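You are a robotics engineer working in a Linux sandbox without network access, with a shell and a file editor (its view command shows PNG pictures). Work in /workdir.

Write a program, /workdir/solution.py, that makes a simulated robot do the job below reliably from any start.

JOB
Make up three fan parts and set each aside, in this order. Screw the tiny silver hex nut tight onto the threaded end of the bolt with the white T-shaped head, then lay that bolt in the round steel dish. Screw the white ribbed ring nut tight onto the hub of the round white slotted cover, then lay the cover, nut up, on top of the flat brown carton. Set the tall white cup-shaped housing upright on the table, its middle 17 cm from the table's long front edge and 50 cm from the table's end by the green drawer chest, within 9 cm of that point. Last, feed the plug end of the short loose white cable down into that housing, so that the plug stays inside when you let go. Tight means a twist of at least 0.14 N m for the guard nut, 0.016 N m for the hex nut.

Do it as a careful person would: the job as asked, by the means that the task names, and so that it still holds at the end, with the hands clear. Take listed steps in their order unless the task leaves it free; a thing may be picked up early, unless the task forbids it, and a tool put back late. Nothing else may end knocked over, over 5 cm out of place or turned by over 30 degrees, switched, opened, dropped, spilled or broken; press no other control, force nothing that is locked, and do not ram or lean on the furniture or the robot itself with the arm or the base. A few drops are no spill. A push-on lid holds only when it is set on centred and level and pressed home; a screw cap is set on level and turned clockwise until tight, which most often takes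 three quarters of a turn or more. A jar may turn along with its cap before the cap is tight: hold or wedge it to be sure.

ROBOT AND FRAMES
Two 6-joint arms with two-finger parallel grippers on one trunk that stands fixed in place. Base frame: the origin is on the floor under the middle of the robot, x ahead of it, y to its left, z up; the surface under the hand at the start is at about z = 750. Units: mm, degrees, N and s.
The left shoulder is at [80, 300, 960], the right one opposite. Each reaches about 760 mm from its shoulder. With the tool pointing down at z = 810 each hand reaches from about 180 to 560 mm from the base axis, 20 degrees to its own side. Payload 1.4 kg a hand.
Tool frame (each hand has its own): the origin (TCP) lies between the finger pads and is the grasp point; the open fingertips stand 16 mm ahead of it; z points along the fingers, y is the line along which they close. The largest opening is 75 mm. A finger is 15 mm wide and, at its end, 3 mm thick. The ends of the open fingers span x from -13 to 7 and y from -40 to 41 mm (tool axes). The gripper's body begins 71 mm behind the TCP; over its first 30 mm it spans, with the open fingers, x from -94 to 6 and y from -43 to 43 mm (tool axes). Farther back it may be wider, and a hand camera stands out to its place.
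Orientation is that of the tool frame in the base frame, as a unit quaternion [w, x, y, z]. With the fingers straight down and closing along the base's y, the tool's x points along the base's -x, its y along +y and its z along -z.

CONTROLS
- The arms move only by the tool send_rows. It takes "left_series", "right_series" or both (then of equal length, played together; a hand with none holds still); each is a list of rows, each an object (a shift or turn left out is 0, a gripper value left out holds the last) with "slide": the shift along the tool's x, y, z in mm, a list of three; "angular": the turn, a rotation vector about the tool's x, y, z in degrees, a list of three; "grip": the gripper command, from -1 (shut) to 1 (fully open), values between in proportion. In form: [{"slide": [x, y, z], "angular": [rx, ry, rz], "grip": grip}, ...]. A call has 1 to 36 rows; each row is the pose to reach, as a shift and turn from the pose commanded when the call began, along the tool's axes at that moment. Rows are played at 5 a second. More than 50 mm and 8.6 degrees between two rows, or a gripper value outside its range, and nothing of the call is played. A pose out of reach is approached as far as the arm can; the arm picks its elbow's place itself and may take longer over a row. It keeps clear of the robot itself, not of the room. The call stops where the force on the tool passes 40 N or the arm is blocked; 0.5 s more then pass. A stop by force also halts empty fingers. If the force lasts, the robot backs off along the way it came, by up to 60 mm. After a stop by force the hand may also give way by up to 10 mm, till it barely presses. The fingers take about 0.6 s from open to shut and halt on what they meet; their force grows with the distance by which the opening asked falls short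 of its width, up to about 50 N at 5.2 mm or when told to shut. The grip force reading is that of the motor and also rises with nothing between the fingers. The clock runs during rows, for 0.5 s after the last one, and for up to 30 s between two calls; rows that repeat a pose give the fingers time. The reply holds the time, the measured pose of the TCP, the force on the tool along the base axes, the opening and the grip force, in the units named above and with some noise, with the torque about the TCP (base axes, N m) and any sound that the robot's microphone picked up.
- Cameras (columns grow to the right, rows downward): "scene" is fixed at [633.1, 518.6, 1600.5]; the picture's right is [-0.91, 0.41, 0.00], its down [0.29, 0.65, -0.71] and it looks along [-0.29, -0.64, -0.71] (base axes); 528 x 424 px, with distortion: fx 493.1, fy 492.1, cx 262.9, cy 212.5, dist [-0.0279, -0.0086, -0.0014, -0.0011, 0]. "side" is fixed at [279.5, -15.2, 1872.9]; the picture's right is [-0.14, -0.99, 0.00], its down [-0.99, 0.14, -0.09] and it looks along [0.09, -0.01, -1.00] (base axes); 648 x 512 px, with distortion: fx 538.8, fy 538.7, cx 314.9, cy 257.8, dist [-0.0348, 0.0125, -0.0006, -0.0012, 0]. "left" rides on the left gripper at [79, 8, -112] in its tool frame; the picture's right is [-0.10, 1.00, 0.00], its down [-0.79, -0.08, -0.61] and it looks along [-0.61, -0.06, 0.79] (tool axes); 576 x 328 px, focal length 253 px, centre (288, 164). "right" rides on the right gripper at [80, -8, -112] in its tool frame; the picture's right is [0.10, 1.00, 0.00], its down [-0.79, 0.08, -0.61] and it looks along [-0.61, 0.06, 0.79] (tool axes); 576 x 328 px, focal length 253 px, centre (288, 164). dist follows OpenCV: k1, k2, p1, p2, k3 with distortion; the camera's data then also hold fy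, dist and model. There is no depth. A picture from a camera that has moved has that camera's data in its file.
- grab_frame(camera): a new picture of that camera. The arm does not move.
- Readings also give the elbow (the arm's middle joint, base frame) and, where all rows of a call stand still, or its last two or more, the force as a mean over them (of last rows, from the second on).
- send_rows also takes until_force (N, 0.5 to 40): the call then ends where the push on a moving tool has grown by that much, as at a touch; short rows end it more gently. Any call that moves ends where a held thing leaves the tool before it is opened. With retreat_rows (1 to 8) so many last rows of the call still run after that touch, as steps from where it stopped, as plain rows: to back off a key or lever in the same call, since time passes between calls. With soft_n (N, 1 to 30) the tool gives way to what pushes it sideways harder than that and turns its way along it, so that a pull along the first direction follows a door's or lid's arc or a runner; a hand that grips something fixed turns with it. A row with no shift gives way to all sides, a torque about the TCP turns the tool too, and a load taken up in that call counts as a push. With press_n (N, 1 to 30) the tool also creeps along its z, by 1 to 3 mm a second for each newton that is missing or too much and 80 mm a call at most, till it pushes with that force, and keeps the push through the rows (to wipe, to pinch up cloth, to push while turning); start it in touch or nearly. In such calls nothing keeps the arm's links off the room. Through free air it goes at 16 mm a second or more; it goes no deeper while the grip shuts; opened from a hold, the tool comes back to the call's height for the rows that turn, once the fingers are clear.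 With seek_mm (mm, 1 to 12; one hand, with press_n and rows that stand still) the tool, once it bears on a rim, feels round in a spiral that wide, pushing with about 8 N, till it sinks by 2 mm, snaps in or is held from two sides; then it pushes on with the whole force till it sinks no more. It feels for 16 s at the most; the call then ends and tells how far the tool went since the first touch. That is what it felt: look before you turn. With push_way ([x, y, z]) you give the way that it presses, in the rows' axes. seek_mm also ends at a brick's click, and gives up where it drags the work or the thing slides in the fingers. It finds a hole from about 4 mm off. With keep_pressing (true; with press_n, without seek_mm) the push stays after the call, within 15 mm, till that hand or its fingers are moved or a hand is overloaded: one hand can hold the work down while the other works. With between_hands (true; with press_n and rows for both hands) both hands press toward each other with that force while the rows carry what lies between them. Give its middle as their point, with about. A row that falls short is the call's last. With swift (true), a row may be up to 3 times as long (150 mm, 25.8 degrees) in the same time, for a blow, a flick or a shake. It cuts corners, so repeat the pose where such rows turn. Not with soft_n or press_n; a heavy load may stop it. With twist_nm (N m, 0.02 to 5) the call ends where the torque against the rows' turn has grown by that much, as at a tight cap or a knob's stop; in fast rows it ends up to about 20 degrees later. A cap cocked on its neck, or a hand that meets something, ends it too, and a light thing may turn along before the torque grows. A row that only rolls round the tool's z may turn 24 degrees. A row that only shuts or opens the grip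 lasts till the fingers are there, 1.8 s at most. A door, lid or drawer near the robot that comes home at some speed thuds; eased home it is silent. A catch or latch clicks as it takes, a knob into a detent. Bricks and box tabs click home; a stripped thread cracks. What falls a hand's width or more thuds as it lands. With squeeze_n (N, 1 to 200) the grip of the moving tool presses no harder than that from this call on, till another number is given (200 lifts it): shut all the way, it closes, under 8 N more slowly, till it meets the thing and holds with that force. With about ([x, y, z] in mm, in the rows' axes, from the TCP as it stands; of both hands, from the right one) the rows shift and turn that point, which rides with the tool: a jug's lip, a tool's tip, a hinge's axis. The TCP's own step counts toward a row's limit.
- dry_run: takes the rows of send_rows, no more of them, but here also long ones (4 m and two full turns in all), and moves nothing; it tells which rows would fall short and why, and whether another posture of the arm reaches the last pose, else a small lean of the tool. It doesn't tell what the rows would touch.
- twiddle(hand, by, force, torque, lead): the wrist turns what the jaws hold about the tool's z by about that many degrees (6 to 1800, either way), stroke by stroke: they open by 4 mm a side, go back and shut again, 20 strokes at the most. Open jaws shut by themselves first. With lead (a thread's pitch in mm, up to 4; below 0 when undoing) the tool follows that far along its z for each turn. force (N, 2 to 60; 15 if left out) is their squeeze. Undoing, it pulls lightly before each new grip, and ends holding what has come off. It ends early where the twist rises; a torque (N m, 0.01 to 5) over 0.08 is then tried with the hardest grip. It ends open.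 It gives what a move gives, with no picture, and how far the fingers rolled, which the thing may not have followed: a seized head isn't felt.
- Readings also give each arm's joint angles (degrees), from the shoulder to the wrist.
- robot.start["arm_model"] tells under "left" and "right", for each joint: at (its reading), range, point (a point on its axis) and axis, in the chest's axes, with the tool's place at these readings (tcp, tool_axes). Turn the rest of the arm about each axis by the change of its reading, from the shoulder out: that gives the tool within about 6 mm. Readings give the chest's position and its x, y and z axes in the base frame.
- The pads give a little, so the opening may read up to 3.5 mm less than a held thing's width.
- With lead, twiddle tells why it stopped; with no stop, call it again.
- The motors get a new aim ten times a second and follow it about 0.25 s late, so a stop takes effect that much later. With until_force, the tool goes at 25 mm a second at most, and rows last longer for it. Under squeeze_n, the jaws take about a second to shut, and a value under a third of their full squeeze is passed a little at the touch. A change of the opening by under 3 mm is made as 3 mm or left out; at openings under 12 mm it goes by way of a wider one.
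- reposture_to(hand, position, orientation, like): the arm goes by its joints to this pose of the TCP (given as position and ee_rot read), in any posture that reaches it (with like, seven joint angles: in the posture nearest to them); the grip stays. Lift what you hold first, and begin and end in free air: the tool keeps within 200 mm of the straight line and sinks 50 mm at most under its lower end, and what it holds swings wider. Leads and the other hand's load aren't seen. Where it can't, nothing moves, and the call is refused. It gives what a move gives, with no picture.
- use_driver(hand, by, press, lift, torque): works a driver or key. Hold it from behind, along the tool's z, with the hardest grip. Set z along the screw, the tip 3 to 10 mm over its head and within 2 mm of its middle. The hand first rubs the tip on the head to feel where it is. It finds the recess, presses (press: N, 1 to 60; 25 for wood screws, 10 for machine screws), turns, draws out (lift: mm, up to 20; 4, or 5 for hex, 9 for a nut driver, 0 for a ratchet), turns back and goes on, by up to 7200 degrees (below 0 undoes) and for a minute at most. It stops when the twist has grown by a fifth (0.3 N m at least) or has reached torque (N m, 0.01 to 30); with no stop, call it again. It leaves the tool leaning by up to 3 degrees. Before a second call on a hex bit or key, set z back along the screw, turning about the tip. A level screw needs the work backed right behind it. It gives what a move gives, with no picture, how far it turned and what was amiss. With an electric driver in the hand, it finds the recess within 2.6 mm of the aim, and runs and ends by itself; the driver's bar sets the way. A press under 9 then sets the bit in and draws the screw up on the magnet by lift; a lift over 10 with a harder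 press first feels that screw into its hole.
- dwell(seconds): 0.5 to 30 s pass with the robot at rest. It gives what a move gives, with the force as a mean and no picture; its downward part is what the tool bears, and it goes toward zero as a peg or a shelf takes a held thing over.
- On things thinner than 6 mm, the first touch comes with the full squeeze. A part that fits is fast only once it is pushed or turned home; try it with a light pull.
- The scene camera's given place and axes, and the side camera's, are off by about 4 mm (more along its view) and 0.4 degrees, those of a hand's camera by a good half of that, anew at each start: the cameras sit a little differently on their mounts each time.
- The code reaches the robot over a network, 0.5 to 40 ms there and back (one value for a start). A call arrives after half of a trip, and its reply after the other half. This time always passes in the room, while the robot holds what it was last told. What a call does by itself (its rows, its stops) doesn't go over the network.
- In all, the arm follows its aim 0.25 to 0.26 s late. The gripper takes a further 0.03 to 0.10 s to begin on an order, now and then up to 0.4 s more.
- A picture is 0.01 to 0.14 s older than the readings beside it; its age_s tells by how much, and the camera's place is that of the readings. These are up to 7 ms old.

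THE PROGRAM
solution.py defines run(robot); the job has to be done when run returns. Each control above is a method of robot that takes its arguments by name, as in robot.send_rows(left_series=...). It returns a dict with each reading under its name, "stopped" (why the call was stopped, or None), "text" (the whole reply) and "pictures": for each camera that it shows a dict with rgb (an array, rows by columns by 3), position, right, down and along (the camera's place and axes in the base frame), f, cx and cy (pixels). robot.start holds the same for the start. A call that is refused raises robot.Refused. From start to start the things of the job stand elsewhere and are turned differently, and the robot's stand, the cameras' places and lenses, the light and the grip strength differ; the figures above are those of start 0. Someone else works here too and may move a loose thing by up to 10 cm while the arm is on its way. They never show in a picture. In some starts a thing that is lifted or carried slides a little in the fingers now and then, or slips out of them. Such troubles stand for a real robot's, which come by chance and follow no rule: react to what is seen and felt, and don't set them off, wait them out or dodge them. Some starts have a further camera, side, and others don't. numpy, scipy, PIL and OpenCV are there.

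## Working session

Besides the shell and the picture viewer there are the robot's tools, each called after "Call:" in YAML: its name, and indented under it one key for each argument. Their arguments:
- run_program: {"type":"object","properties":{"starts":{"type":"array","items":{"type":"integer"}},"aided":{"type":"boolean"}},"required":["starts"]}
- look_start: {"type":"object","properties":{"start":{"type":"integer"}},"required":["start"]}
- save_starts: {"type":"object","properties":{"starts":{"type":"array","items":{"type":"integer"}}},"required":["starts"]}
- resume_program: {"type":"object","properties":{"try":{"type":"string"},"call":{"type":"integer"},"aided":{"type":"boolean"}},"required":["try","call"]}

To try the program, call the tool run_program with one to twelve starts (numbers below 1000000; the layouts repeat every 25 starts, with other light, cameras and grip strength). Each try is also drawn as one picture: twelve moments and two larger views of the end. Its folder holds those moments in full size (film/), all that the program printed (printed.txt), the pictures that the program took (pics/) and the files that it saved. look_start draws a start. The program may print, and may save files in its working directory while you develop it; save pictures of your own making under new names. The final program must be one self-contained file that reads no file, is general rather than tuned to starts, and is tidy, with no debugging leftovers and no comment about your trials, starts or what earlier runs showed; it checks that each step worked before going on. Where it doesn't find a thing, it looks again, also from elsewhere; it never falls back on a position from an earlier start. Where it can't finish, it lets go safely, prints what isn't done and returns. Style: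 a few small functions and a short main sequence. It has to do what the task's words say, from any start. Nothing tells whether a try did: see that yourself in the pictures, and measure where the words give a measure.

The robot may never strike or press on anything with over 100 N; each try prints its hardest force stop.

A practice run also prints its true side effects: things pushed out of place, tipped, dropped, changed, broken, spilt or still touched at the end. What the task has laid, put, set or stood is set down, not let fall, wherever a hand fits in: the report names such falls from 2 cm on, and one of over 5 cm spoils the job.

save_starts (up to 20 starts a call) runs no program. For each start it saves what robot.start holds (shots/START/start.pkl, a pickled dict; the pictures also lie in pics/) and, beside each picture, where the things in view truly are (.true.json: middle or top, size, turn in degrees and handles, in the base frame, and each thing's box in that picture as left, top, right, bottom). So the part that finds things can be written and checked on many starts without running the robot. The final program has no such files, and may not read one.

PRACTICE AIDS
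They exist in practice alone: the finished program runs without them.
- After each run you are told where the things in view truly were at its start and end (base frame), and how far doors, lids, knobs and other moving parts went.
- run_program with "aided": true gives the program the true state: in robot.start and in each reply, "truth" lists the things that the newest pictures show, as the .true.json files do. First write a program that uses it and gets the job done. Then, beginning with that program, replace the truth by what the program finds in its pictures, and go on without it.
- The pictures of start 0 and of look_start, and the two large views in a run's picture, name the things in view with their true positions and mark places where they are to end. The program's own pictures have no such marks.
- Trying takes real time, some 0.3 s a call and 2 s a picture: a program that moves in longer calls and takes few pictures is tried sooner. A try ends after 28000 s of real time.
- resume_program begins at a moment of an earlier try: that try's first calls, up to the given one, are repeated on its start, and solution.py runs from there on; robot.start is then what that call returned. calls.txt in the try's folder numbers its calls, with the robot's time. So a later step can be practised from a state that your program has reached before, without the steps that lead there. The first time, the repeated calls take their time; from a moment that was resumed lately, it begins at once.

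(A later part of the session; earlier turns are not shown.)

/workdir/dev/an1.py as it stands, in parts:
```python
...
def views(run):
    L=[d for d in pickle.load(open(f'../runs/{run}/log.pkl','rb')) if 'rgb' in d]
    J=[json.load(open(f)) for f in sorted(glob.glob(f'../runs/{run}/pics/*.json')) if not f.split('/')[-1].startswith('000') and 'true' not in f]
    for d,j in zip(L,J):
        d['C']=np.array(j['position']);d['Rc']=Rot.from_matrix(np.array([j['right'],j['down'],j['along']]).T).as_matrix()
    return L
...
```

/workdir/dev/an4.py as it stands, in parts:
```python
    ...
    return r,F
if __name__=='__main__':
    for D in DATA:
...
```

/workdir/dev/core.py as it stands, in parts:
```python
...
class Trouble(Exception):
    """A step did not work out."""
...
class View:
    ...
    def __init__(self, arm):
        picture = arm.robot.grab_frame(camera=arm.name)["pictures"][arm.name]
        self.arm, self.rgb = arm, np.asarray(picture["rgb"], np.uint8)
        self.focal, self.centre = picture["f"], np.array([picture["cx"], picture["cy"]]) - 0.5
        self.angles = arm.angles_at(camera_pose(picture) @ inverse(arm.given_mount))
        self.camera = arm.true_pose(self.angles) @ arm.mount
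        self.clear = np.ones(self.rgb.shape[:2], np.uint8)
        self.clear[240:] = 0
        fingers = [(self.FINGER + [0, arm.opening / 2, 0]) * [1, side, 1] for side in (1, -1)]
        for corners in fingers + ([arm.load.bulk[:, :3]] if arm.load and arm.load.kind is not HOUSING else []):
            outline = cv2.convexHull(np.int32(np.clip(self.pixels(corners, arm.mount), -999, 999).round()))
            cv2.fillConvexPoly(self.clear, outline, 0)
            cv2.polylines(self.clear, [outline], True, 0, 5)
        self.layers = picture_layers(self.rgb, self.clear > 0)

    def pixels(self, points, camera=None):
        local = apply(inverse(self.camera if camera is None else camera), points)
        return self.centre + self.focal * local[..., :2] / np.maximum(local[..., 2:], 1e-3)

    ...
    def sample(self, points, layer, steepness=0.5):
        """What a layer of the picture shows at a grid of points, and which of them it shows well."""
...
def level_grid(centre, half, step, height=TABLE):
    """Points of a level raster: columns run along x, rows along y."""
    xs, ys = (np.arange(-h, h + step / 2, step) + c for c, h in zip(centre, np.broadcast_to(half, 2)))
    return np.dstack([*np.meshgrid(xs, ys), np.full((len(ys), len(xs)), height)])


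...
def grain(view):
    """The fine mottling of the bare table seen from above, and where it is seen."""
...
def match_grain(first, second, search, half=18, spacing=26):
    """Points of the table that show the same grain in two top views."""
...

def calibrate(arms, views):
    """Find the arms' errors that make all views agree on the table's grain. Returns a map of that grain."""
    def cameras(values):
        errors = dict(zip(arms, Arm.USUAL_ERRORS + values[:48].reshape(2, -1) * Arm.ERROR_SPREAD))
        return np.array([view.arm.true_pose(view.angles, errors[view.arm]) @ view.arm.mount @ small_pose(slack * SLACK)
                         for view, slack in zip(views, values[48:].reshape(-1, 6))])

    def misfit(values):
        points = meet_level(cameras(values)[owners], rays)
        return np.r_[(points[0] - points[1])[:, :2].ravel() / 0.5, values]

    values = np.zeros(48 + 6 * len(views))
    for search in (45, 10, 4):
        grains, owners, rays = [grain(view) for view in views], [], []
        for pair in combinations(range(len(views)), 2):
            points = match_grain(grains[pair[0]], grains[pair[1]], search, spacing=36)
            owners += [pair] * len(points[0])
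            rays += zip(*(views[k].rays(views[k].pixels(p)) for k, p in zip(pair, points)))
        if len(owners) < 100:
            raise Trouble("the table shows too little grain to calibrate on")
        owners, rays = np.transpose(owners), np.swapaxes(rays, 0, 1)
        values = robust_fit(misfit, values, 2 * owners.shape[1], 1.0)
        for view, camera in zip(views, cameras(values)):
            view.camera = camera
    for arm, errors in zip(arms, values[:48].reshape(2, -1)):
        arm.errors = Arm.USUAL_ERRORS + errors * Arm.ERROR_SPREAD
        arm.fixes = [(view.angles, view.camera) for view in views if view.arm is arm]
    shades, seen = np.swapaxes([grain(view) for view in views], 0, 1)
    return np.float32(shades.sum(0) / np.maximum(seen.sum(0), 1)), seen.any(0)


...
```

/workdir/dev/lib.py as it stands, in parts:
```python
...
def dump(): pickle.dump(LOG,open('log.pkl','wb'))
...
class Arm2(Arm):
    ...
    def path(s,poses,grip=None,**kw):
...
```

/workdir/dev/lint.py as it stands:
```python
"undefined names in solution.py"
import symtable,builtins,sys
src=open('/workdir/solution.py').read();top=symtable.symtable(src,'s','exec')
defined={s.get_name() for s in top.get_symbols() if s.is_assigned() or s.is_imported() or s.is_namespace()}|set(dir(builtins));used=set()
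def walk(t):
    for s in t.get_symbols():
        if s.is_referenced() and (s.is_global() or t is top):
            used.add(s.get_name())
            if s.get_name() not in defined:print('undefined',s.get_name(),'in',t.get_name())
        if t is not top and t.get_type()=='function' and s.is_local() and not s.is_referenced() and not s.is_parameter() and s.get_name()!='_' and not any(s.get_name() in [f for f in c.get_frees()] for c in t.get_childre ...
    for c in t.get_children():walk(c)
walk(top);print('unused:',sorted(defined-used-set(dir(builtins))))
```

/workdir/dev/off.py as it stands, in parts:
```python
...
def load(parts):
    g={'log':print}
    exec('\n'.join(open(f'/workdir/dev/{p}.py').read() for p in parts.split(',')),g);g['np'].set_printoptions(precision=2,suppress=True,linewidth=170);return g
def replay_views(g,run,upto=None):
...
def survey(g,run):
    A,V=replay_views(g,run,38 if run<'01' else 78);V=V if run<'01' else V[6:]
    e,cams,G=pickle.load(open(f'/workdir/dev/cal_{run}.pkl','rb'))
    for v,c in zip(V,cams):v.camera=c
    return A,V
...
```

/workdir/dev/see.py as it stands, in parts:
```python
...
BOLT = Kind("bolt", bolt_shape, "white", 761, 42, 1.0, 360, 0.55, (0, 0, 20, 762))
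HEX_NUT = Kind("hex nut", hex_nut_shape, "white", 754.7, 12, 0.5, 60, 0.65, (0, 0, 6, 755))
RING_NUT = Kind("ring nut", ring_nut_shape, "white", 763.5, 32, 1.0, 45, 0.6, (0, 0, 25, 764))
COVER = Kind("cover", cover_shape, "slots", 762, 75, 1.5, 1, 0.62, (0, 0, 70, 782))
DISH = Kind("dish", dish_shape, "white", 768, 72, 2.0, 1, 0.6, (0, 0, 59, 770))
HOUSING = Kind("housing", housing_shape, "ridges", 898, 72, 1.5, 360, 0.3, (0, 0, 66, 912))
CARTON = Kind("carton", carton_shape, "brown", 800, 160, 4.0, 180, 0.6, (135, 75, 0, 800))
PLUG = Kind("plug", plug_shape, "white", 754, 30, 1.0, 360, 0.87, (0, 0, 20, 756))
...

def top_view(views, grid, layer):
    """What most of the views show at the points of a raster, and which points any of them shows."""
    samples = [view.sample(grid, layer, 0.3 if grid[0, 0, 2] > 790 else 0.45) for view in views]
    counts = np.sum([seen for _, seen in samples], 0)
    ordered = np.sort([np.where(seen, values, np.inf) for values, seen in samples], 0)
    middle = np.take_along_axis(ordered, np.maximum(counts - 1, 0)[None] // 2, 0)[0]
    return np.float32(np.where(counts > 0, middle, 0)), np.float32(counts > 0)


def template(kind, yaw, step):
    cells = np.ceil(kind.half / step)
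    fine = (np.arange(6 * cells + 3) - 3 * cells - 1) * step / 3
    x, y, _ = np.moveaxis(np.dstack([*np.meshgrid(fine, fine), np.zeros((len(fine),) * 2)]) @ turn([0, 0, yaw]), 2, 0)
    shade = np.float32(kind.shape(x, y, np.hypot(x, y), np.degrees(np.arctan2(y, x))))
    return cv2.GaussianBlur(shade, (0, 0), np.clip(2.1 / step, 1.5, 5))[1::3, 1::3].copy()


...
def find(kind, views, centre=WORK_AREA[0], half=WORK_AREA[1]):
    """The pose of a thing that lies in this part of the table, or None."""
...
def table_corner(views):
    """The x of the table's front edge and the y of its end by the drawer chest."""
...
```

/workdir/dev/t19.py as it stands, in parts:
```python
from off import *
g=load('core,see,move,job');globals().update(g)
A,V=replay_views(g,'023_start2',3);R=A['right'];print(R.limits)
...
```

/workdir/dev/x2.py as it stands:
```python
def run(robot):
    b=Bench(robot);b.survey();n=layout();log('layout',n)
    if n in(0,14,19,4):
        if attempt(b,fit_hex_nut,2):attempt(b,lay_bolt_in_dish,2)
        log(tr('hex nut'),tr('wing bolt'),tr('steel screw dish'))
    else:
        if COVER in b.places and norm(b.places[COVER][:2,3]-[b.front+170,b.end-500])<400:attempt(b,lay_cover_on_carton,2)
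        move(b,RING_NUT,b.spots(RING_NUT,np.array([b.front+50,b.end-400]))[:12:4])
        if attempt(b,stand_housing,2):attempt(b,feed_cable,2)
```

Call:
run_program:
  starts: [0,14,19,3,5,7,9,10]
  aided: true

```text
start 0: the program ran to its end; ended at 574 s after 244 calls; force stops 0; side effects: none; picture: runs/024_start0/film.png
truly, at the start (base frame, mm): wing bolt middle [310.0, 41.0, 755.0], turned 0.0 degrees; steel screw dish top [570.0, 0.0, 751.0], turned -90.0 degrees; front cover middle [343.0, -184.0, 765.0], turned -136.0 degrees; flat carton middle [350.0, 190.0, 775.0], turned 0.0 degrees; motor cowl middle [546.0, -222.0, 831.0], turned -150.0 degrees; table's front leaf top [310.0, -30.0, 750.0], turned -90.0 degrees; cable plug middle [387.0, -392.0, 753.0], turned 80.0 degrees; white cable middle [393.0, -294.0, 752.0]; insulating tape middle [490.0, 310.0, 759.0], turned -90.0 degrees; pliers middle [301.0, 362.0, 758.0], turned 0.0 degrees; paint brush middle [560.0, 405.0, 757.0], turned 7.0 degrees; crank wheel middle [309.0, -532.0, 785.0], turned to 0.0 degrees (shut 0.0, open 360.0); hex nut middle [310.0, -70.0, 753.0], turned -90.0 degrees; guard nut middle [390.0, -50.0, 757.0], turned -90.0 degrees; fan motor middle [313.0, -573.0, 789.0], turned -90.0 degrees; swing knob middle [617.0, -489.0, 758.0], turned -113.0 degrees
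truly, at the end (base frame, mm): wing bolt middle [562.0, 5.0, 758.0], turned 58.0 degrees; steel screw dish top [570.0, 0.0, 751.0], turned -90.0 degrees; front cover middle [343.0, -184.0, 765.0], turned -136.0 degrees; flat carton middle [350.0, 190.0, 775.0], turned 0.0 degrees; motor cowl middle [546.0, -222.0, 831.0], turned -150.0 degrees; table's front leaf top [310.0, -30.0, 750.0], turned -90.0 degrees; cable plug middle [387.0, -392.0, 753.0], turned 80.0 degrees; steel screw dish middle [570.0, 0.0, 760.0], turned -90.0 degrees; hex nut middle [576.0, -4.0, 758.0], turned 58.0 degrees; guard nut middle [390.0, -50.0, 757.0], turned -90.0 degrees; crank wheel middle [309.0, -532.0, 785.0], turned to 0.0 degrees (shut 0.0, open 360.0); fan motor middle [313.0, -573.0, 789.0], turned -90.0 degrees; white motor lead middle [280.0, -604.0, 762.0]; yellow motor lead middle [278.0, -603.0, 758.0]; swing link middle [728.0, -4.0, 751.0], turned -65.0 degrees; red motor lead middle [288.0, -606.0, 758.0]
truly, parts that move: crank wheel turns from 0 (shut) to 360 (open) degrees: 0 at the start, 0 to 0 on the way, 0 at the end; motor shaft turns from 0 (shut) to 360 (open) degrees: -0.1 at the start, -0.1 to -0.1 on the way, -0.1 at the end

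start 14: the program did not end by itself; ended at 124 s after 74 calls; force stops 0; side effects: none; picture: runs/024_start14/film.png
truly, at the start (base frame, mm): wing bolt middle [360.0, 141.0, 755.0], turned 0.0 degrees; steel screw dish top [620.0, 100.0, 751.0], turned -90.0 degrees; front cover middle [390.0, -73.0, 765.0], turned -5.0 degrees; flat carton middle [400.0, 290.0, 775.0], turned 0.0 degrees; motor cowl middle [596.0, -122.0, 831.0], turned -150.0 degrees; table's front leaf top [360.0, 70.0, 750.0], turned -90.0 degrees; cable plug middle [279.0, -210.0, 753.0], turned 116.0 degrees; crank wheel middle [359.0, -432.0, 785.0], turned to 0.0 degrees (shut 0.0, open 360.0); fan motor middle [363.0, -473.0, 789.0], turned -90.0 degrees; pliers middle [351.0, 462.0, 758.0], turned 0.0 degrees; insulating tape middle [540.0, 410.0, 759.0], turned -90.0 degrees; white motor lead middle [330.0, -504.0, 762.0]; yellow motor lead middle [328.0, -503.0, 758.0]; white cable middle [226.0, -129.0, 743.0]; guard nut middle [440.0, 50.0, 757.0], turned -90.0 degrees; motor shaft middle [400.0, -584.0, 789.0], turned to -0.1 degrees (shut 0.0, open 360.0)
truly, at the end (base frame, mm): wing bolt middle [360.0, 141.0, 755.0], turned 0.0 degrees; steel screw dish top [620.0, 100.0, 751.0], turned -90.0 degrees; front cover middle [390.0, -73.0, 765.0], turned -5.0 degrees; flat carton middle [400.0, 290.0, 775.0], turned 0.0 degrees; motor cowl middle [596.0, -122.0, 831.0], turned -150.0 degrees; table's front leaf top [360.0, 70.0, 750.0], turned -90.0 degrees; cable plug middle [279.0, -210.0, 753.0], turned 116.0 degrees; crank wheel middle [359.0, -432.0, 785.0], turned to 0.0 degrees (shut 0.0, open 360.0); pliers middle [351.0, 462.0, 758.0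], turned 0.0 degrees; white motor lead middle [330.0, -504.0, 762.0]; yellow motor lead middle [328.0, -503.0, 758.0]; fan motor middle [363.0, -473.0, 789.0], turned -90.0 degrees; blue motor lead middle [330.0, -509.0, 754.0]; motor shaft middle [400.0, -584.0, 789.0], turned to -0.1 degrees (shut 0.0, open 360.0); white cable middle [226.0, -129.0, 743.0]; insulating tape middle [540.0, 410.0, 759.0], turned -90.0 degrees
truly, parts that move: crank wheel turns from 0 (shut) to 360 (open) degrees: 0 at the start, 0 to 0 on the way, 0 at the end; motor shaft turns from 0 (shut) to 360 (open) degrees: -0.1 at the start, -0.1 to -0.1 on the way, -0.1 at the end

start 19: the program did not end by itself; ended at 125 s after 74 calls; force stops 0; side effects: none; picture: runs/024_start19/film.png
truly, at the start (base frame, mm): wing bolt middle [360.0, 91.0, 755.0], turned 0.0 degrees; steel screw dish top [620.0, 50.0, 751.0], turned -90.0 degrees; front cover middle [408.0, -130.0, 765.0], turned 92.0 degrees; flat carton middle [400.0, 240.0, 775.0], turned 0.0 degrees; motor cowl middle [596.0, -172.0, 831.0], turned -150.0 degrees; table's front leaf top [360.0, 20.0, 750.0], turned -90.0 degrees; cable plug middle [468.0, -284.0, 753.0], turned -118.0 degrees; white cable middle [432.0, -376.0, 752.0]; pliers middle [351.0, 412.0, 758.0], turned 0.0 degrees; insulating tape middle [540.0, 360.0, 759.0], turned -90.0 degrees; crank wheel middle [359.0, -482.0, 785.0], turned to 0.0 degrees (shut 0.0, open 360.0); fan motor middle [363.0, -523.0, 789.0], turned -90.0 degrees; paint brush middle [610.0, 455.0, 757.0], turned 7.0 degrees; hex nut middle [360.0, -20.0, 753.0], turned -90.0 degrees; swing knob middle [667.0, -439.0, 758.0], turned -113.0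 degrees; guard nut middle [440.0, 0.0, 757.0], turned -90.0 degrees
truly, at the end (base frame, mm): wing bolt middle [360.0, 91.0, 755.0], turned 0.0 degrees; steel screw dish top [620.0, 50.0, 751.0], turned -90.0 degrees; front cover middle [408.0, -130.0, 765.0], turned 92.0 degrees; flat carton middle [400.0, 240.0, 775.0], turned 0.0 degrees; motor cowl middle [596.0, -172.0, 831.0], turned -150.0 degrees; table's front leaf top [360.0, 20.0, 750.0], turned -90.0 degrees; cable plug middle [468.0, -284.0, 753.0], turned -118.0 degrees; crank wheel middle [359.0, -482.0, 785.0], turned to 0.0 degrees (shut 0.0, open 360.0); pliers middle [351.0, 412.0, 758.0], turned 0.0 degrees; white motor lead middle [330.0, -554.0, 762.0]; yellow motor lead middle [328.0, -553.0, 758.0]; fan motor middle [363.0, -523.0, 789.0], turned -90.0 degrees; red motor lead middle [338.0, -556.0, 758.0]; blue motor lead middle [330.0, -559.0, 754.0]; white cable middle [432.0, -376.0, 752.0]; motor shaft middle [400.0, -634.0, 789.0], turned to -0.1 degrees (shut 0.0, open 360.0)
truly, parts that move: crank wheel turns from 0 (shut) to 360 (open) degrees: 0 at the start, 0 to 0 on the way, 0 at the end; motor shaft turns from 0 (shut) to 360 (open) degrees: -0.1 at the start, -0.1 to -0.1 on the way, -0.1 at the end

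start 3: the program did not end by itself; ended at 125 s after 74 calls; force stops 0; side effects: none; picture: runs/024_start3/film.png
truly, at the start (base frame, mm): wing bolt middle [410.0, 141.0, 755.0], turned 0.0 degrees; steel screw dish top [670.0, 100.0, 751.0], turned -90.0 degrees; front cover middle [350.0, -72.0, 765.0], turned 107.0 degrees; flat carton middle [450.0, 290.0, 775.0], turned 0.0 degrees; motor cowl middle [646.0, -122.0, 831.0], turned -150.0 degrees; table's front leaf top [410.0, 70.0, 750.0], turned -90.0 degrees; cable plug middle [322.0, -183.0, 756.0], turned -132.0 degrees; crank wheel middle [409.0, -432.0, 785.0], turned to 0.0 degrees (shut 0.0, open 360.0); pliers middle [401.0, 462.0, 758.0], turned 0.0 degrees; fan motor middle [413.0, -473.0, 789.0], turned -90.0 degrees; white cable middle [261.0, -248.0, 720.0]; white motor lead middle [380.0, -504.0, 762.0]; yellow motor lead middle [378.0, -503.0, 758.0]; red motor lead middle [388.0, -506.0, 758.0]; blue motor lead middle [380.0, -509.0, 754.0]; insulating tape middle [590.0, 410.0, 759.0], turned -90.0 degrees
truly, at the end (base frame, mm): wing bolt middle [410.0, 141.0, 755.0], turned 0.0 degrees; steel screw dish top [670.0, 100.0, 751.0], turned -90.0 degrees; front cover middle [350.0, -72.0, 765.0], turned 107.0 degrees; flat carton middle [450.0, 290.0, 775.0], turned 0.0 degrees; motor cowl middle [646.0, -122.0, 831.0], turned -150.0 degrees; table's front leaf top [410.0, 70.0, 750.0], turned -90.0 degrees; cable plug middle [322.0, -183.0, 756.0], turned -132.0 degrees; crank wheel middle [409.0, -432.0, 785.0], turned to 0.0 degrees (shut 0.0, open 360.0); pliers middle [401.0, 462.0, 758.0], turned 0.0 degrees; white motor lead middle [380.0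, -504.0, 762.0]; yellow motor lead middle [378.0, -503.0, 758.0]; red motor lead middle [388.0, -506.0, 758.0]; blue motor lead middle [380.0, -509.0, 754.0]; fan motor middle [413.0, -473.0, 789.0], turned -90.0 degrees; white cable middle [261.0, -248.0, 720.0]; motor shaft middle [450.0, -584.0, 789.0], turned to -0.1 degrees (shut 0.0, open 360.0)
truly, parts that move: crank wheel turns from 0 (shut) to 360 (open) degrees: 0 at the start, 0 to 0 on the way, 0 at the end; motor shaft turns from 0 (shut) to 360 (open) degrees: -0.1 at the start, -0.1 to -0.1 on the way, -0.1 at the end

start 5: the program ran to its end; ended at 541 s after 257 calls; force stops 0; side effects: none; picture: runs/024_start5/film.png
truly, at the start (base frame, mm): wing bolt middle [360.0, 91.0, 755.0], turned 0.0 degrees; steel screw dish top [620.0, 50.0, 751.0], turned -90.0 degrees; front cover middle [401.0, -139.0, 765.0], turned -110.0 degrees; flat carton middle [400.0, 240.0, 775.0], turned 0.0 degrees; motor cowl middle [596.0, -172.0, 831.0], turned -150.0 degrees; table's front leaf top [360.0, 20.0, 750.0], turned -90.0 degrees; cable plug middle [279.0, -165.0, 753.0], turned 116.0 degrees; pliers middle [351.0, 412.0, 758.0], turned 0.0 degrees; insulating tape middle [540.0, 360.0, 759.0], turned -90.0 degrees; crank wheel middle [359.0, -482.0, 785.0], turned to 0.0 degrees (shut 0.0, open 360.0); fan motor middle [363.0, -523.0, 789.0], turned -90.0 degrees; paint brush middle [610.0, 455.0, 757.0], turned 7.0 degrees; white cable middle [226.0, -84.0, 743.0]; swing knob middle [667.0, -439.0, 758.0], turned -113.0 degrees; guard nut middle [440.0, 0.0, 757.0], turned -90.0 degrees; motor shaft middle [400.0, -634.0, 789.0], turned to -0.1 degrees (shut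 0.0, open 360.0)
truly, at the end (base frame, mm): wing bolt middle [360.0, 91.0, 755.0], turned 0.0 degrees; steel screw dish top [620.0, 50.0, 751.0], turned -90.0 degrees; front cover middle [391.0, 233.0, 814.0], turned -77.0 degrees; flat carton middle [400.0, 240.0, 775.0], turned 0.0 degrees; motor cowl middle [446.0, -9.0, 831.0], turned -129.0 degrees; table's front leaf top [360.0, 20.0, 750.0], turned -90.0 degrees; cable plug middle [426.0, -310.0, 755.0], turned 136.0 degrees; crank wheel middle [359.0, -482.0, 785.0], turned to 0.0 degrees (shut 0.0, open 360.0); pliers middle [351.0, 412.0, 758.0], turned 0.0 degrees; white motor lead middle [330.0, -554.0, 762.0]; yellow motor lead middle [328.0, -553.0, 758.0]; fan motor middle [363.0, -523.0, 789.0], turned -90.0 degrees; red motor lead middle [338.0, -556.0, 758.0]; blue motor lead middle [330.0, -559.0, 754.0]; white cable middle [388.0, -245.0, 765.0]; motor shaft middle [400.0, -634.0, 789.0], turned to -0.1 degrees (shut 0.0, open 360.0)
truly, parts that move: crank wheel turns from 0 (shut) to 360 (open) degrees: 0 at the start, 0 to 0 on the way, 0 at the end; motor shaft turns from 0 (shut) to 360 (open) degrees: -0.1 at the start, -0.1 to -0.1 on the way, -0.1 at the end
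feed_cable: the right arm can't reach [ 345. -295. 1102.]
feed_cable: the right arm can't reach [ 345. -295. 1102.]

start 7: the program ran to its end; ended at 450 s after 218 calls; force stops 0; side effects: none; picture: runs/024_start7/film.png
truly, at the start (base frame, mm): wing bolt middle [310.0, -9.0, 755.0], turned 0.0 degrees; steel screw dish top [570.0, -50.0, 751.0], turned -90.0 degrees; front cover middle [327.0, -238.0, 765.0], turned -132.0 degrees; flat carton middle [350.0, 140.0, 775.0], turned 0.0 degrees; motor cowl middle [546.0, -272.0, 831.0], turned -150.0 degrees; table's front leaf top [310.0, -80.0, 750.0], turned -90.0 degrees; cable plug middle [216.0, -423.0, 753.0], turned -85.0 degrees; insulating tape middle [490.0, 260.0, 759.0], turned -90.0 degrees; pliers middle [301.0, 312.0, 758.0], turned 0.0 degrees; paint brush middle [560.0, 355.0, 757.0], turned 7.0 degrees; guard nut middle [390.0, -100.0, 757.0], turned -90.0 degrees; hex nut middle [310.0, -120.0, 753.0], turned -90.0 degrees; plate screw middle [559.0, -499.0, 752.0], turned 171.0 degrees; white cable middle [235.0, -519.0, 752.0]; crank wheel middle [309.0, -582.0, 785.0], turned to 0.0 degrees (shut 0.0, open 360.0); steel screw dish middle [570.0, -50.0, 760.0], turned -90.0 degrees
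truly, at the end (base frame, mm): wing bolt middle [310.0, -9.0, 755.0], turned 0.0 degrees; steel screw dish top [570.0, -50.0, 751.0], turned -90.0 degrees; front cover middle [291.0, 143.0, 814.0], turned 22.0 degrees; flat carton middle [350.0, 140.0, 775.0], turned 0.0 degrees; motor cowl middle [403.0, -107.0, 831.0], turned -142.0 degrees; table's front leaf top [310.0, -80.0, 750.0], turned -90.0 degrees; cable plug middle [352.0, -513.0, 756.0], turned 8.0 degrees; white cable middle [370.0, -461.0, 766.0]; pliers middle [301.0, 312.0, 758.0], turned 0.0 degrees; crank wheel middle [309.0, -582.0, 785.0], turned to 0.0 degrees (shut 0.0, open 360.0); fan motor middle [313.0, -623.0, 789.0], turned -90.0 degrees; white motor lead middle [280.0, -654.0, 762.0]; yellow motor lead middle [278.0, -653.0, 758.0]; red motor lead middle [288.0, -656.0, 758.0]; blue motor lead middle [280.0, -659.0, 754.0]; insulating tape middle [490.0, 260.0, 759.0], turned -90.0 degrees
truly, parts that move: crank wheel turns from 0 (shut) to 360 (open) degrees: 0 at the start, 0 to 0 on the way, 0 at the end; motor shaft turns from 0 (shut) to 360 (open) degrees: -0.1 at the start, -0.1 to -0.1 on the way, -0.1 at the end
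feed_cable: the right arm can't reach [ 287. -399. 1102.]
feed_cable: the right arm can't reach [ 287. -399. 1102.]

start 9: the program ran to its end; ended at 441 s after 213 calls; force stops 0; side effects: none; picture: runs/024_start9/film.png
truly, at the start (base frame, mm): wing bolt middle [360.0, 91.0, 755.0], turned 0.0 degrees; steel screw dish top [620.0, 50.0, 751.0], turned -90.0 degrees; front cover middle [410.0, -181.0, 765.0], turned -1.0 degrees; flat carton middle [400.0, 240.0, 775.0], turned 0.0 degrees; motor cowl middle [596.0, -172.0, 831.0], turned -150.0 degrees; table's front leaf top [360.0, 20.0, 750.0], turned -90.0 degrees; cable plug middle [248.0, -369.0, 753.0], turned 72.0 degrees; pliers middle [351.0, 412.0, 758.0], turned 0.0 degrees; white cable middle [268.0, -273.0, 752.0]; crank wheel middle [359.0, -482.0, 785.0], turned to 0.0 degrees (shut 0.0, open 360.0); insulating tape middle [540.0, 360.0, 759.0], turned -90.0 degrees; fan motor middle [363.0, -523.0, 789.0], turned -90.0 degrees; white motor lead middle [330.0, -554.0, 762.0]; yellow motor lead middle [328.0, -553.0, 758.0]; paint brush middle [610.0, 455.0, 757.0], turned 7.0 degrees; hex nut middle [360.0, -20.0, 753.0], turned -90.0 degrees
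truly, at the end (base frame, mm): wing bolt middle [360.0, 91.0, 755.0], turned 0.0 degrees; steel screw dish top [620.0, 50.0, 751.0], turned -90.0 degrees; front cover middle [325.0, 228.0, 814.0], turned 46.0 degrees; flat carton middle [400.0, 240.0, 775.0], turned 0.0 degrees; motor cowl middle [445.0, -11.0, 831.0], turned -129.0 degrees; table's front leaf top [360.0, 20.0, 750.0], turned -90.0 degrees; cable plug middle [248.0, -369.0, 753.0], turned 72.0 degrees; crank wheel middle [359.0, -482.0, 785.0], turned to 0.0 degrees (shut 0.0, open 360.0); pliers middle [351.0, 412.0, 758.0], turned 0.0 degrees; white motor lead middle [330.0, -554.0, 762.0]; yellow motor lead middle [328.0, -553.0, 758.0]; white cable middle [268.0, -273.0, 752.0]; fan motor middle [363.0, -523.0, 789.0], turned -90.0 degrees; motor shaft middle [400.0, -634.0, 789.0], turned to -0.1 degrees (shut 0.0, open 360.0); insulating tape middle [540.0, 360.0, 759.0], turned -90.0 degrees; guard nut middle [294.0, 91.0, 757.0], turned -80.0 degrees
truly, parts that move: crank wheel turns from 0 (shut) to 360 (open) degrees: 0 at the start, 0 to 0 on the way, 0 at the end; motor shaft turns from 0 (shut) to 360 (open) degrees: -0.1 at the start, -0.1 to -0.1 on the way, -0.1 at the end
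feed_cable: the plug is not to be found
feed_cable: the plug is not to be found

start 10: the program did not end by itself; ended at 125 s after 74 calls; force stops 0; side effects: none; picture: runs/024_start10/film.png
truly, at the start (base frame, mm): wing bolt middle [360.0, 41.0, 755.0], turned 0.0 degrees; steel screw dish top [620.0, 0.0, 751.0], turned -90.0 degrees; front cover middle [313.0, -215.0, 765.0], turned -103.0 degrees; flat carton middle [400.0, 190.0, 775.0], turned 0.0 degrees; motor cowl middle [596.0, -222.0, 831.0], turned -150.0 degrees; table's front leaf top [360.0, -30.0, 750.0], turned -90.0 degrees; cable plug middle [444.0, -388.0, 753.0], turned 104.0 degrees; white cable middle [410.0, -296.0, 752.0]; pliers middle [351.0, 362.0, 758.0], turned 0.0 degrees; insulating tape middle [540.0, 310.0, 759.0], turned -90.0 degrees; crank wheel middle [359.0, -532.0, 785.0], turned to 0.0 degrees (shut 0.0, open 360.0); hex nut middle [360.0, -70.0, 753.0], turned -90.0 degrees; paint brush middle [610.0, 405.0, 757.0], turned 7.0 degrees; guard nut middle [440.0, -50.0, 757.0], turned -90.0 degrees; fan motor middle [363.0, -573.0, 789.0], turned -90.0 degrees; swing knob middle [667.0, -489.0, 758.0], turned -113.0 degrees
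truly, at the end (base frame, mm): wing bolt middle [360.0, 41.0, 755.0], turned 0.0 degrees; steel screw dish top [620.0, 0.0, 751.0], turned -90.0 degrees; front cover middle [313.0, -215.0, 765.0], turned -103.0 degrees; flat carton middle [400.0, 190.0, 775.0], turned 0.0 degrees; motor cowl middle [596.0, -222.0, 831.0], turned -150.0 degrees; table's front leaf top [360.0, -30.0, 750.0], turned -90.0 degrees; cable plug middle [444.0, -388.0, 753.0], turned 104.0 degrees; pliers middle [351.0, 362.0, 758.0], turned 0.0 degrees; crank wheel middle [359.0, -532.0, 785.0], turned to 0.0 degrees (shut 0.0, open 360.0); fan motor middle [363.0, -573.0, 789.0], turned -90.0 degrees; white cable middle [410.0, -296.0, 752.0]; motor shaft middle [400.0, -684.0, 789.0], turned to -0.1 degrees (shut 0.0, open 360.0); insulating tape middle [540.0, 310.0, 759.0], turned -90.0 degrees; hex nut middle [360.0, -70.0, 753.0], turned -90.0 degrees; paint brush middle [610.0, 405.0, 757.0], turned 7.0 degrees
truly, parts that move: crank wheel turns from 0 (shut) to 360 (open) degrees: 0 at the start, 0 to 0 on the way, 0 at the end; motor shaft turns from 0 (shut) to 360 (open) degrees: -0.1 at the start, -0.1 to -0.1 on the way, -0.1 at the end
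```

```bash
cd /workdir/runs; ls 024_start14; cat 024_start14/printed.txt | tail -5; tail -3 024_start14/calls.txt; cat 024_start14/out.txt | tail -3; free -m; cat /sys/fs/cgroup/memory.max /sys/fs/cgroup/memory.events /sys/fs/cgroup/memory.peak 2>/dev/null; df -h /workdir | tail -1; du -sh /workdir/runs
```

```text
calls.txt
film
film.png
out.txt
pics
printed.txt
solution.py
72 121.2 s send_rows
73 121.2 s grab_frame
74 124.3 s send_rows
[74 124s] edges 241.0 545.0
[74 124s] bolt [358.47 157.64 761.  ] 267.0 0.96
               total        used        free      shared  buff/cache   available
Mem:            3984         338        3402          13         464        3645
Swap:              0           0           0
/dev/vda        252G  3.7G   78G   5% /
2.0G	/workdir/runs
```

```bash
cd /workdir/dev; cat > t20.py <<'E'
from off import *
import resource
g=load('core,see,move,job');globals().update(g)
def m(t):print(t,round(time.process_time(),1),resource.getrusage(0).ru_maxrss//1024,'MB')
m('start');A,V=replay_views(g,sys.argv[1],74);V=V[6:];m('views %d'%len(V))
G=calibrate(list(A.values()),V);m('cal');print(table_corner(V));m('corner')
for k in (BOLT, HEX_NUT, RING_NUT, COVER, DISH, HOUSING, CARTON, PLUG):find(k,V);m(k.name)
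E
python3 t20.py 024_start9
```

```text
start 0.5 114 MB
views 26 1.1 340 MB
cal 16.8 472 MB
(np.float64(243.0), np.float64(491.0))
corner 16.9 472 MB
bolt [362.12 104.14 761.  ] 265.5 0.96
bolt 19.2 657 MB
hex nut [362.38 -20.91 754.7 ] 38.5 0.93
hex nut 24.6 1571 MB
ring nut [440.71  -1.86 763.5 ] 0.0 0.83
ring nut 26.1 1571 MB
cover [ 404.67 -180.11  762.  ] 0 0.92
cover 26.9 1571 MB
dish [620.17  47.01 768.  ] 0 0.93
dish 27.3 1571 MB
housing [ 597.76 -171.55  898.  ] 213.0 0.61
housing 28.5 1571 MB
carton [394.38 234.99 800.  ] 0.0 0.91
carton 28.8 1571 MB
plug [362.7  102.69 754.  ] -1.5 0.76
plug 30.9 1571 MB
```

```bash
cd /workdir/dev; python3 - <<'E'
s=open('see.py').read()
a=s.index('def top_view');b=s.index('def template')
s=s[:a]+'''def top_view(views, grid, layer):
    """What most of the views show at the points of a raster, and which points any of them shows."""
    image, shown = np.zeros((2, *grid.shape[:2]), np.float32)
    for top in range(0, len(grid), 64):
        rows = slice(top, top + 64)
        samples = [view.sample(grid[rows], layer, 0.3 if grid[0, 0, 2] > 790 else 0.45) for view in views]
        counts = np.sum([seen for _, seen in samples], 0)
        ordered = np.sort([np.where(seen, values, np.inf) for values, seen in samples], 0)
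        middle = np.take_along_axis(ordered, np.maximum(counts - 1, 0)[None] // 2, 0)[0]
        image[rows], shown[rows] = np.where(counts > 0, middle, 0), counts > 0
    return image, shown


'''+s[b:]
s=s.replace('754.7, 12, 0.5, 60','754.7, 12, 0.8, 60')
open('see.py','w').write(s)
s=open('core.py').read()
s=s.replace('''np.asarray(picture["rgb"], np.uint8)''','''np.asarray(picture["rgb"], np.uint8)[:240]''').replace("        self.clear[240:] = 0\n","")
s=s.replace('''    return np.dstack([*np.meshgrid(xs, ys), np.full((len(ys), len(xs)), height)])''','''    return np.stack(np.broadcast_arrays(xs, ys[:, None], height), -1)''')
s=s.replace('''    shades, seen = np.swapaxes([grain(view) for view in views], 0, 1)
    return np.float32(shades.sum(0) / np.maximum(seen.sum(0), 1)), seen.any(0)''','''    shades, seen = map(sum, zip(*map(grain, views)))
    return np.float32(shades / np.maximum(seen, 1)), seen > 0''')
s=s.replace('''        grains, owners, rays = [grain(view) for view in views], [], []
        for pair in combinations(range(len(views)), 2):
            points = match_grain(grains[pair[0]], grains[pair[1]], search, spacing=36)
            owners += [pair] * len(points[0])
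            rays += zip(*(views[k].rays(views[k].pixels(p)) for k, p in zip(pair, points)))
        if len(owners) < 100:
            raise Trouble("the table shows too little grain to calibrate on")
        owners, rays = np.transpose(owners), np.swapaxes(rays, 0, 1)
''','''        owners, rays = shared_points(views, search)
''')
s=s.replace('''def calibrate(arms, views):''','''def shared_points(views, search):
    """For each point of the table that two views share: the numbers of both views, and its ray in each."""
    grains, owners, rays = [grain(view) for view in views], [], []
    for pair in combinations(range(len(views)), 2):
        points = match_grain(grains[pair[0]], grains[pair[1]], search, spacing=36)
        owners += [pair] * len(points[0])
        rays += zip(*(views[k].rays(views[k].pixels(p)) for k, p in zip(pair, points)))
    if len(owners) < 100:
        raise Trouble("the table shows too little grain to calibrate on")
    return np.transpose(owners), np.swapaxes(rays, 0, 1)


def calibrate(arms, views):''')
open('core.py','w').write(s)
E
python3 t20.py 024_start9; ls -la ../runs/024_start9/rec.pkl
cd ../runs; grep -v located 024_start0/out.txt | tail -n +10 | sed 's/\.0,/,/g;s/\.0\]/]/g' | cut -c1-150
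```

```text
start 0.5 105 MB
views 26 0.9 291 MB
cal 17.8 324 MB
(np.float64(243.0), np.float64(491.0))
corner 17.9 324 MB
bolt [361.98 104.78 761.  ] 265.5 0.95
bolt 19.8 324 MB
hex nut [362.29 -20.53 754.7 ] 48.5 0.96
hex nut 21.3 331 MB
ring nut [440.79  -1.45 763.5 ] 0.0 0.83
ring nut 22.5 331 MB
cover [ 404.75 -179.99  762.  ] 0 0.92
cover 23.1 331 MB
dish [620.54  47.63 768.  ] 0 0.92
dish 23.5 331 MB
housing [ 598.5  -171.67  898.  ] 210.0 0.59
housing 24.7 331 MB
carton [394.2  235.78 800.  ] 0.0 0.91
carton 24.9 331 MB
plug [362.45 103.25 754.  ] -1.5 0.77
plug 26.7 331 MB
-rw-r--r-- 1 agent agent 46792573 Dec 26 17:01 ../runs/024_start9/rec.pkl
[74 123s] layout 0
[77 159s] bolt [287.54  51.97 761.  ] 270.0 0.63
[81 169s] landed [0.04 0.89 1.92]
[82 170s] holding bolt 32.0
[86 181s] hex nut [287.54 -72.56 754.7 ] 0.0 0.92
[91 194s] landed [-0.12 -0.4  -2.5 ]
[92 196s] holding hex nut 9.6
[94 202s] station [ 239. -120.  870.] 80
[104 224s] shank [ 3.04 -1.82 -1.47] 27.017003096363723 [ 0.87 -1.11 -0.29] [array([2.92, 3.02]), array([0.3 , 2.21]), array([-0.45, -0.1 ]), array([ 
[104 224s] hex nut's face [286.26 -71.78 755.  ] 0 0.56
[108 237s] nut [ 3.89  0.   14.39] [ 3.17 -0.    9.7 ] [ 0.17  0.17 -5.6 ]
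[109 240s] pressed [-1.75  0.05  0.6 ] ([274, -135, 898], -80, 15) ([268, -130, 874], 23, 17)
[111 247s] turned [1.69 0.28 1.55] ([271, -134, 893], -179, 15) ([269, -128, 871], 24, 17)
[112 250s] pulled [ 2.34 -0.05  0.61] ([272, -137, 907], -179, 15) ([270, -132, 885], 24, 14)
[120 268s] regrip 0 10.0 [ 1.25 -0.52  1.33] ([272, -136, 901], -179, 15) ([270, -130, 879], 24, 15)
[127 290s] regrip 180 10.0 [ 1.46 -0.5   1.99] ([273, -135, 900], 2, 15) ([270, -130, 879], 24, 15)
[134 312s] regrip 360 10.0 [ 1.73 -0.73  2.81] ([272, -135, 899], -178, 15) ([270, -130, 878], 24, 15)
[141 334s] regrip 540 10.0 [ 1.7  -1.    2.97] ([273, -135, 899], 1, 15) ([270, -130, 878], 24, 15)
[149 357s] regrip 720 10.0 [ 1.64 -0.61  3.1 ] ([272, -135, 898], -179, 15) ([270, -130, 878], 24, 15)
[156 379s] regrip 900 10.0 [1.4  0.21 3.71] ([272, -134, 896], 1, 15) ([270, -129, 877], 24, 15)
[163 402s] regrip 1080 10.0 [ 1.56 -0.61  4.69] ([272, -134, 895], -179, 16) ([270, -129, 876], 24, 16)
[170 424s] regrip 1260 10.0 [ 1.46 -0.48  3.34] ([272, -133, 893], 2, 16) ([270, -128, 875], 24, 16)
[178 447s] regrip 1440 10.0 [1.47 0.13 4.17] ([273, -132, 892], -179, 16) ([271, -128, 874], 24, 16)
[186 473s] regrip 1620 10.0 [ 1.71 -0.26  4.85] ([273, -132, 890], 1, 16) ([271, -127, 873], 24, 16)
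[187 474s]      1635 10.0 -0.07 ([270, -133, 890], -12, 16)
[188 475s]      1650 10.0 -0.08 ([270, -132, 890], -28, 16)
[189 476s]      1665 10.0 -0.28 ([270, -132, 890], -41, 16)
[190 477s]      1680 10.0 0.0 ([271, -132, 890], -58, 16)
[191 478s]      1695 10.0 -0.04 ([271, -132, 890], -74, 16)
[192 479s]      1710 10.0 -0.04 ([271, -132, 891], -89, 16)
[193 480s]      1725 10.0 -0.04 ([272, -132, 891], -105, 16)
[194 482s]      1740 10.0 -0.02 ([272, -132, 891], -119, 16)
[195 483s]      1755 10.0 -0.04 ([272, -132, 889], -134, 16)
[196 484s]      1770 10.0 -0.04 ([272, -131, 889], -149, 16)
[197 485s]      1785 10.0 -0.06 ([272, -131, 889], -163, 16)
[198 486s]      1800 10.0 -0.07 ([272, -131, 889], -178, 16)
[204 502s] regrip 1800 10.0 [ 1.41 -0.57  4.3 ] ([273, -131, 889], -178, 16) ([271, -127, 872], 25, 16)
[205 503s]      1815 10.0 -0.05 ([270, -132, 889], 168, 17)
[206 504s]      1830 10.0 -0.06 ([270, -131, 887], 153, 16)
[207 505s]      1845 10.0 -0.2 ([270, -131, 887], 138, 17)
[208 506s]      1860 10.0 -0.05 ([270, -131, 887], 122, 16)
[209 508s]      1875 10.0 -0.05 ([270, -131, 887], 106, 16)
[210 509s]      1890 10.0 -0.06 ([270, -131, 888], 91, 16)
[211 510s]      1905 10.0 -0.08 ([271, -131, 889], 76, 16)
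[212 511s]      1920 10.0 -0.05 ([271, -131, 888], 61, 16)
[213 512s]      1935 10.0 -0.04 ([271, -131, 887], 46, 17)
[214 513s]      1950 10.0 -0.01 ([271, -131, 887], 31, 17)
[215 514s]      1965 10.0 -0.09 ([271, -131, 887], 17, 16)
[216 515s]      1980 10.0 -0.06 ([271, -131, 886], 3, 16)
[222 531s] regrip 1980 10.0 [1.65 0.15 4.68] ([273, -131, 888], 3, 16) ([271, -126, 871], 25, 17)
[223 532s]      1995 10.4 -0.54 ([268, -132, 887], -4, 17)
[224 534s]      2010 11.2 -0.14 ([268, -131, 886], -2, 17)
[230 546s] regrip 2010 10.0 [2.   0.57 5.56] ([271, -131, 887], 0, 17) ([269, -126, 871], 24, 17)
[231 547s]      2025 10.4 -0.82 ([266, -132, 887], -4, 17)
[232 549s]      2040 11.2 -0.15 ([267, -131, 884], -3, 17)
[234 552s] done ([267, -132, 887], -1, 17) ([265, -127, 870], 23, 17)
[237 562s] dish [544.5   -3.58 768.  ] 0 0.89
[239 567s] set down bolt [-0.45  1.96  0.71  0.43  0.32  0.25] [-0.1 -0.1  1. ]
[244 574s] dish [545.12  -4.02 768.  ] 0 0.86
[244 574s] ([576, -4, 758], 58, 89) ([562, 5, 758], 58, 89) ([570, 0, 760], -90, 0)
```

```bash
cd /workdir/runs; for s in 5 7 9; do echo == $s; grep -v 'located\|landed' 024_start$s/out.txt | tail -n +9 | sed 's/\.0,/,/g;s/\.0\]/]/g' | cut -c1-100; done
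```

```text
== 5
[74 125s] plug [ 273.04 -161.29  754.  ] 117.0 0.98
[74 125s] layout 5
[76 158s] carton [381.23 238.73 800.  ] 0.0 0.93
[78 167s] cover [ 398.13 -134.24  762.  ] 0 0.8
[84 181s] holding cover 25.4
[88 191s] set down cover [-2.3   0.62  1.55  0.02  0.75 -0.11] [-1.4 -0.1  2.8]
[93 198s] cover [380.6 236.9 812. ] 0 0.84
[95 203s] ring nut [430.81   0.88 763.5 ] 0.0 0.8
[101 217s] holding ring nut 45.8
[102 217s] ring nut [430.56   0.7  763.5 ] 1.5 0.71
[106 226s] set down ring nut [-2.67  0.71  1.5   0.18  0.3   0.02] [0.2 0.5 3.3]
[112 239s] housing [ 591.6  -165.83  898.  ] 203.0 0.57
[114 242s] housing [ 592.24 -165.26  898.  ] 230.0 0.6
[119 254s] holding housing 2.1
[123 263s] set down housing [ 1.33 -0.7  -0.84 -0.35 -0.05  0.05] [2.2 1.2 3.4]
[128 270s] housing [440.45  -4.27 898.  ] 240.0 0.55
[130 273s] plug [ 273.28 -161.56  754.  ] 117.0 0.98
[134 280s] cable 9 [[ 246.35 -113.85  752.  ]]
[140 293s] holding cable 10.0
[144 303s] set down plug [-2.88  1.78 -1.32  0.52  0.61 -0.06] [ 0.  -0.2  5.6]
[149 311s] plug [ 372.31 -373.97  754.  ] 90.0 0.96
[153 318s] cable 35 [[ 376.13 -202.11  752.  ]]
[159 332s] holding cable 2.6
[161 336s] TROUBLE feed_cable the right arm can't reach [ 345. -295. 1102.]
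[167 349s] set down plug [-2.63 -1.85  0.88 -0.4   0.54 -0.21] [0.7 1.  3.8]
[173 360s] plug [ 412.2  -236.24  754.  ] 187.0 0.74
[175 364s] plug [ 413.69 -235.96  754.  ] 185.5 0.74
[177 369s] plug [ 412.39 -236.2   754.  ] 187.0 0.75
[196 411s] plug [ 285.93 -308.1   754.  ] 67.0 0.84
[215 450s] plug [ 286.98 -318.96  754.  ] 74.5 0.9
[219 458s] cable 24 [[ 373.28 -248.04  752.  ]]
[225 472s] holding cable 4.8
[229 481s] set down plug [-2.02  1.01 -1.12  0.22  0.9  -0.18] [-0.5  0.1  6. ]
[234 489s] plug [ 373.05 -365.25  754.  ] 94.5 0.91
[238 497s] cable 34 [[ 457.16 -218.74  752.  ]]
[245 516s] holding cable 2.1
[247 521s] TROUBLE feed_cable the right arm can't reach [ 345. -295. 1102.]
[253 533s] set down plug [-3.85 -1.02  0.95 -0.29  0.58 -0.12] [ 1.2 -0.6  3.2]
== 7
[74 123s] plug [ 202.07 -421.96  754.  ] 275.5 0.96
[74 123s] layout 7
[76 156s] carton [328.78 139.35 800.  ] 0.0 0.93
[79 163s] cover [ 315.05 -232.01  762.  ] 0 0.82
[84 174s] holding cover 25.5
[88 186s] set down cover [-1.24 -1.18 -0.98 -0.95  0.01  0.21] [1.2 0.6 2.1]
[93 195s] cover [269.65 136.52 812.  ] 0 0.83
[95 198s] ring nut [ 371.94 -102.23  763.5 ] 0.0 0.81
[100 209s] holding ring nut 44.5
[101 209s] ring nut [ 369.65 -103.34  763.5 ] 35.5 0.75
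[105 218s] set down ring nut [-2.62 -2.76  0.03 -0.81  0.34 -0.21] [0.6 0.1 4.4]
[110 227s] housing [ 533.03 -267.65  898.  ] 204.5 0.68
[112 230s] housing [ 532.64 -268.19  898.  ] 218.5 0.67
[117 241s] holding housing 3.6
[121 250s] set down housing [-0.04 -0.64 -0.08 -0.58  0.01 -0.16] [1.3 0.3 3.6]
[126 257s] housing [ 391.34 -103.78  898.  ] 228.5 0.55
[128 262s] plug [ 202.31 -421.88  754.  ] 274.5 0.98
[132 268s] cable 27 [[ 232.2  -558.18  752.  ]]
[139 284s] holding cable 9.9
[143 293s] set down plug [-2.95  0.04 -0.43 -0.02  0.58  0.2 ] [-2.8 -0.3  9.5]
[148 302s] plug [ 312.1  -318.81  754.  ] 270.0 0.97
[152 308s] cable 35 [[ 307.65 -490.74  752.  ]]
[159 327s] holding cable 2.3
[161 331s] TROUBLE feed_cable the right arm can't reach [ 287. -399. 1102.]
[167 344s] set down plug [-3.02  0.94  0.71  0.03  0.52 -0.21] [0.2 1.  5.2]
[173 353s] plug [ 276.13 -451.64  754.  ] 338.5 0.73
[175 357s] plug [ 409.6  -396.33  754.  ] 21.5 0.77
[177 362s] plug [ 409.6  -396.33  754.  ] 21.5 0.78
[196 406s] plug [ 418.   -393.71  754.  ] 200.0 0.94
[200 413s] cable 35 [[ 261.72 -444.13  752.  ]]
[206 427s] holding cable 2.1
[208 432s] TROUBLE feed_cable the right arm can't reach [ 287. -399. 1102.]
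[214 443s] set down plug [-1.98  1.92  1.    0.16  0.45 -0.06] [ 0.1 -0.4  4.5]
== 9
[74 124s] plug [ 251.32 -361.25  754.  ] 73.0 0.81
[74 124s] layout 9
[76 157s] carton [388.47 236.79 800.  ] -1.5 0.91
[79 167s] cover [ 413.87 -177.4   762.  ] 0 0.78
[84 178s] holding cover 22.0
[88 188s] set down cover [-0.73 -1.24 -1.98 -0.23  0.42  0.27] [1.4 5.  3.5]
[93 195s] cover [323.49 219.17 812.  ] 0 0.85
[95 199s] ring nut [439.78  -1.66 763.5 ] 0.0 0.8
[101 213s] holding ring nut 45.9
[102 213s] ring nut [436.83  -2.97 763.5 ] 10.0 0.7
[106 222s] set down ring nut [-1.35 -2.15  0.8  -0.74  0.53 -0.13] [-0.1  0.   2.5]
[111 231s] housing [ 599.01 -169.55  898.  ] 220.0 0.66
[113 234s] housing [ 599.33 -169.66  898.  ] 181.0 0.64
[118 246s] holding housing 1.9
[122 255s] set down housing [-0.3  -0.26  0.04 -0.35  0.07  0.29] [1.2 1.7 3.2]
[127 262s] housing [448.96  -7.31 898.  ] 238.5 0.59
[146 303s] plug [762.54  61.41 754.  ] 303.0 0.78
[165 341s] plug [ 294.29 -210.34  754.  ] 223.0 0.83
[165 341s] TROUBLE feed_cable the plug is not to be found
[189 391s] plug [762.43  61.6  754.  ] 303.0 0.79
[208 431s] plug [367.12 102.1  754.  ] 178.5 0.79
[208 431s] TROUBLE feed_cable the plug is not to be found
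```

```bash
cd /workdir/dev
cat > t21.py <<'E'
from off import *
g=load('core,see,move,job');globals().update(g)
def cal(run):
    A,V=replay_views(g,run,74);V=V[6:];f=f'/workdir/dev/cal_{run}.pkl'
    if not os.path.exists(f):
        G=calibrate(list(A.values()),V);pickle.dump(({n:a.errors for n,a in A.items()},[v.camera for v in V],G),open(f,'wb'))
    e,c,G=pickle.load(open(f,'rb'))
    for v,k in zip(V,c):v.camera=k
    b=A['left'].bench;b.front,b.end=table_corner(V)
    return A,V,b
if __name__=='__main__':
    A,V,b=cal('024_start9');ims=[]
    for fr in(b.front,0):
        b.front=fr;im,seen=top_view(V,level_grid((270,-310),(100,130),.5,754),'white');ims.append(np.dstack([np.uint8(im*255+60*(1-seen))]*3))
        find(PLUG,V,(251,-361),30)
    cv2.imwrite('/workdir/v/b.png',np.hstack(ims))
E
python3 t21.py; python3 pics.py 024_start0:-2 cols=2 zoom=1.2; python3 -c "
import cv2,numpy as np
a=cv2.imread('/workdir/v/a.png');b=cv2.imread('/workdir/v/b.png');b=np.pad(b,((0,0),(0,a.shape[1]-b.shape[1]),(0,0)));cv2.imwrite('/workdir/v/a.png',np.vstack([a,b]))"
```

```text
plug [ 251.05 -361.05  754.  ] 73.0 0.8
plug [ 250.19 -361.72  754.  ] 71.5 0.5
```

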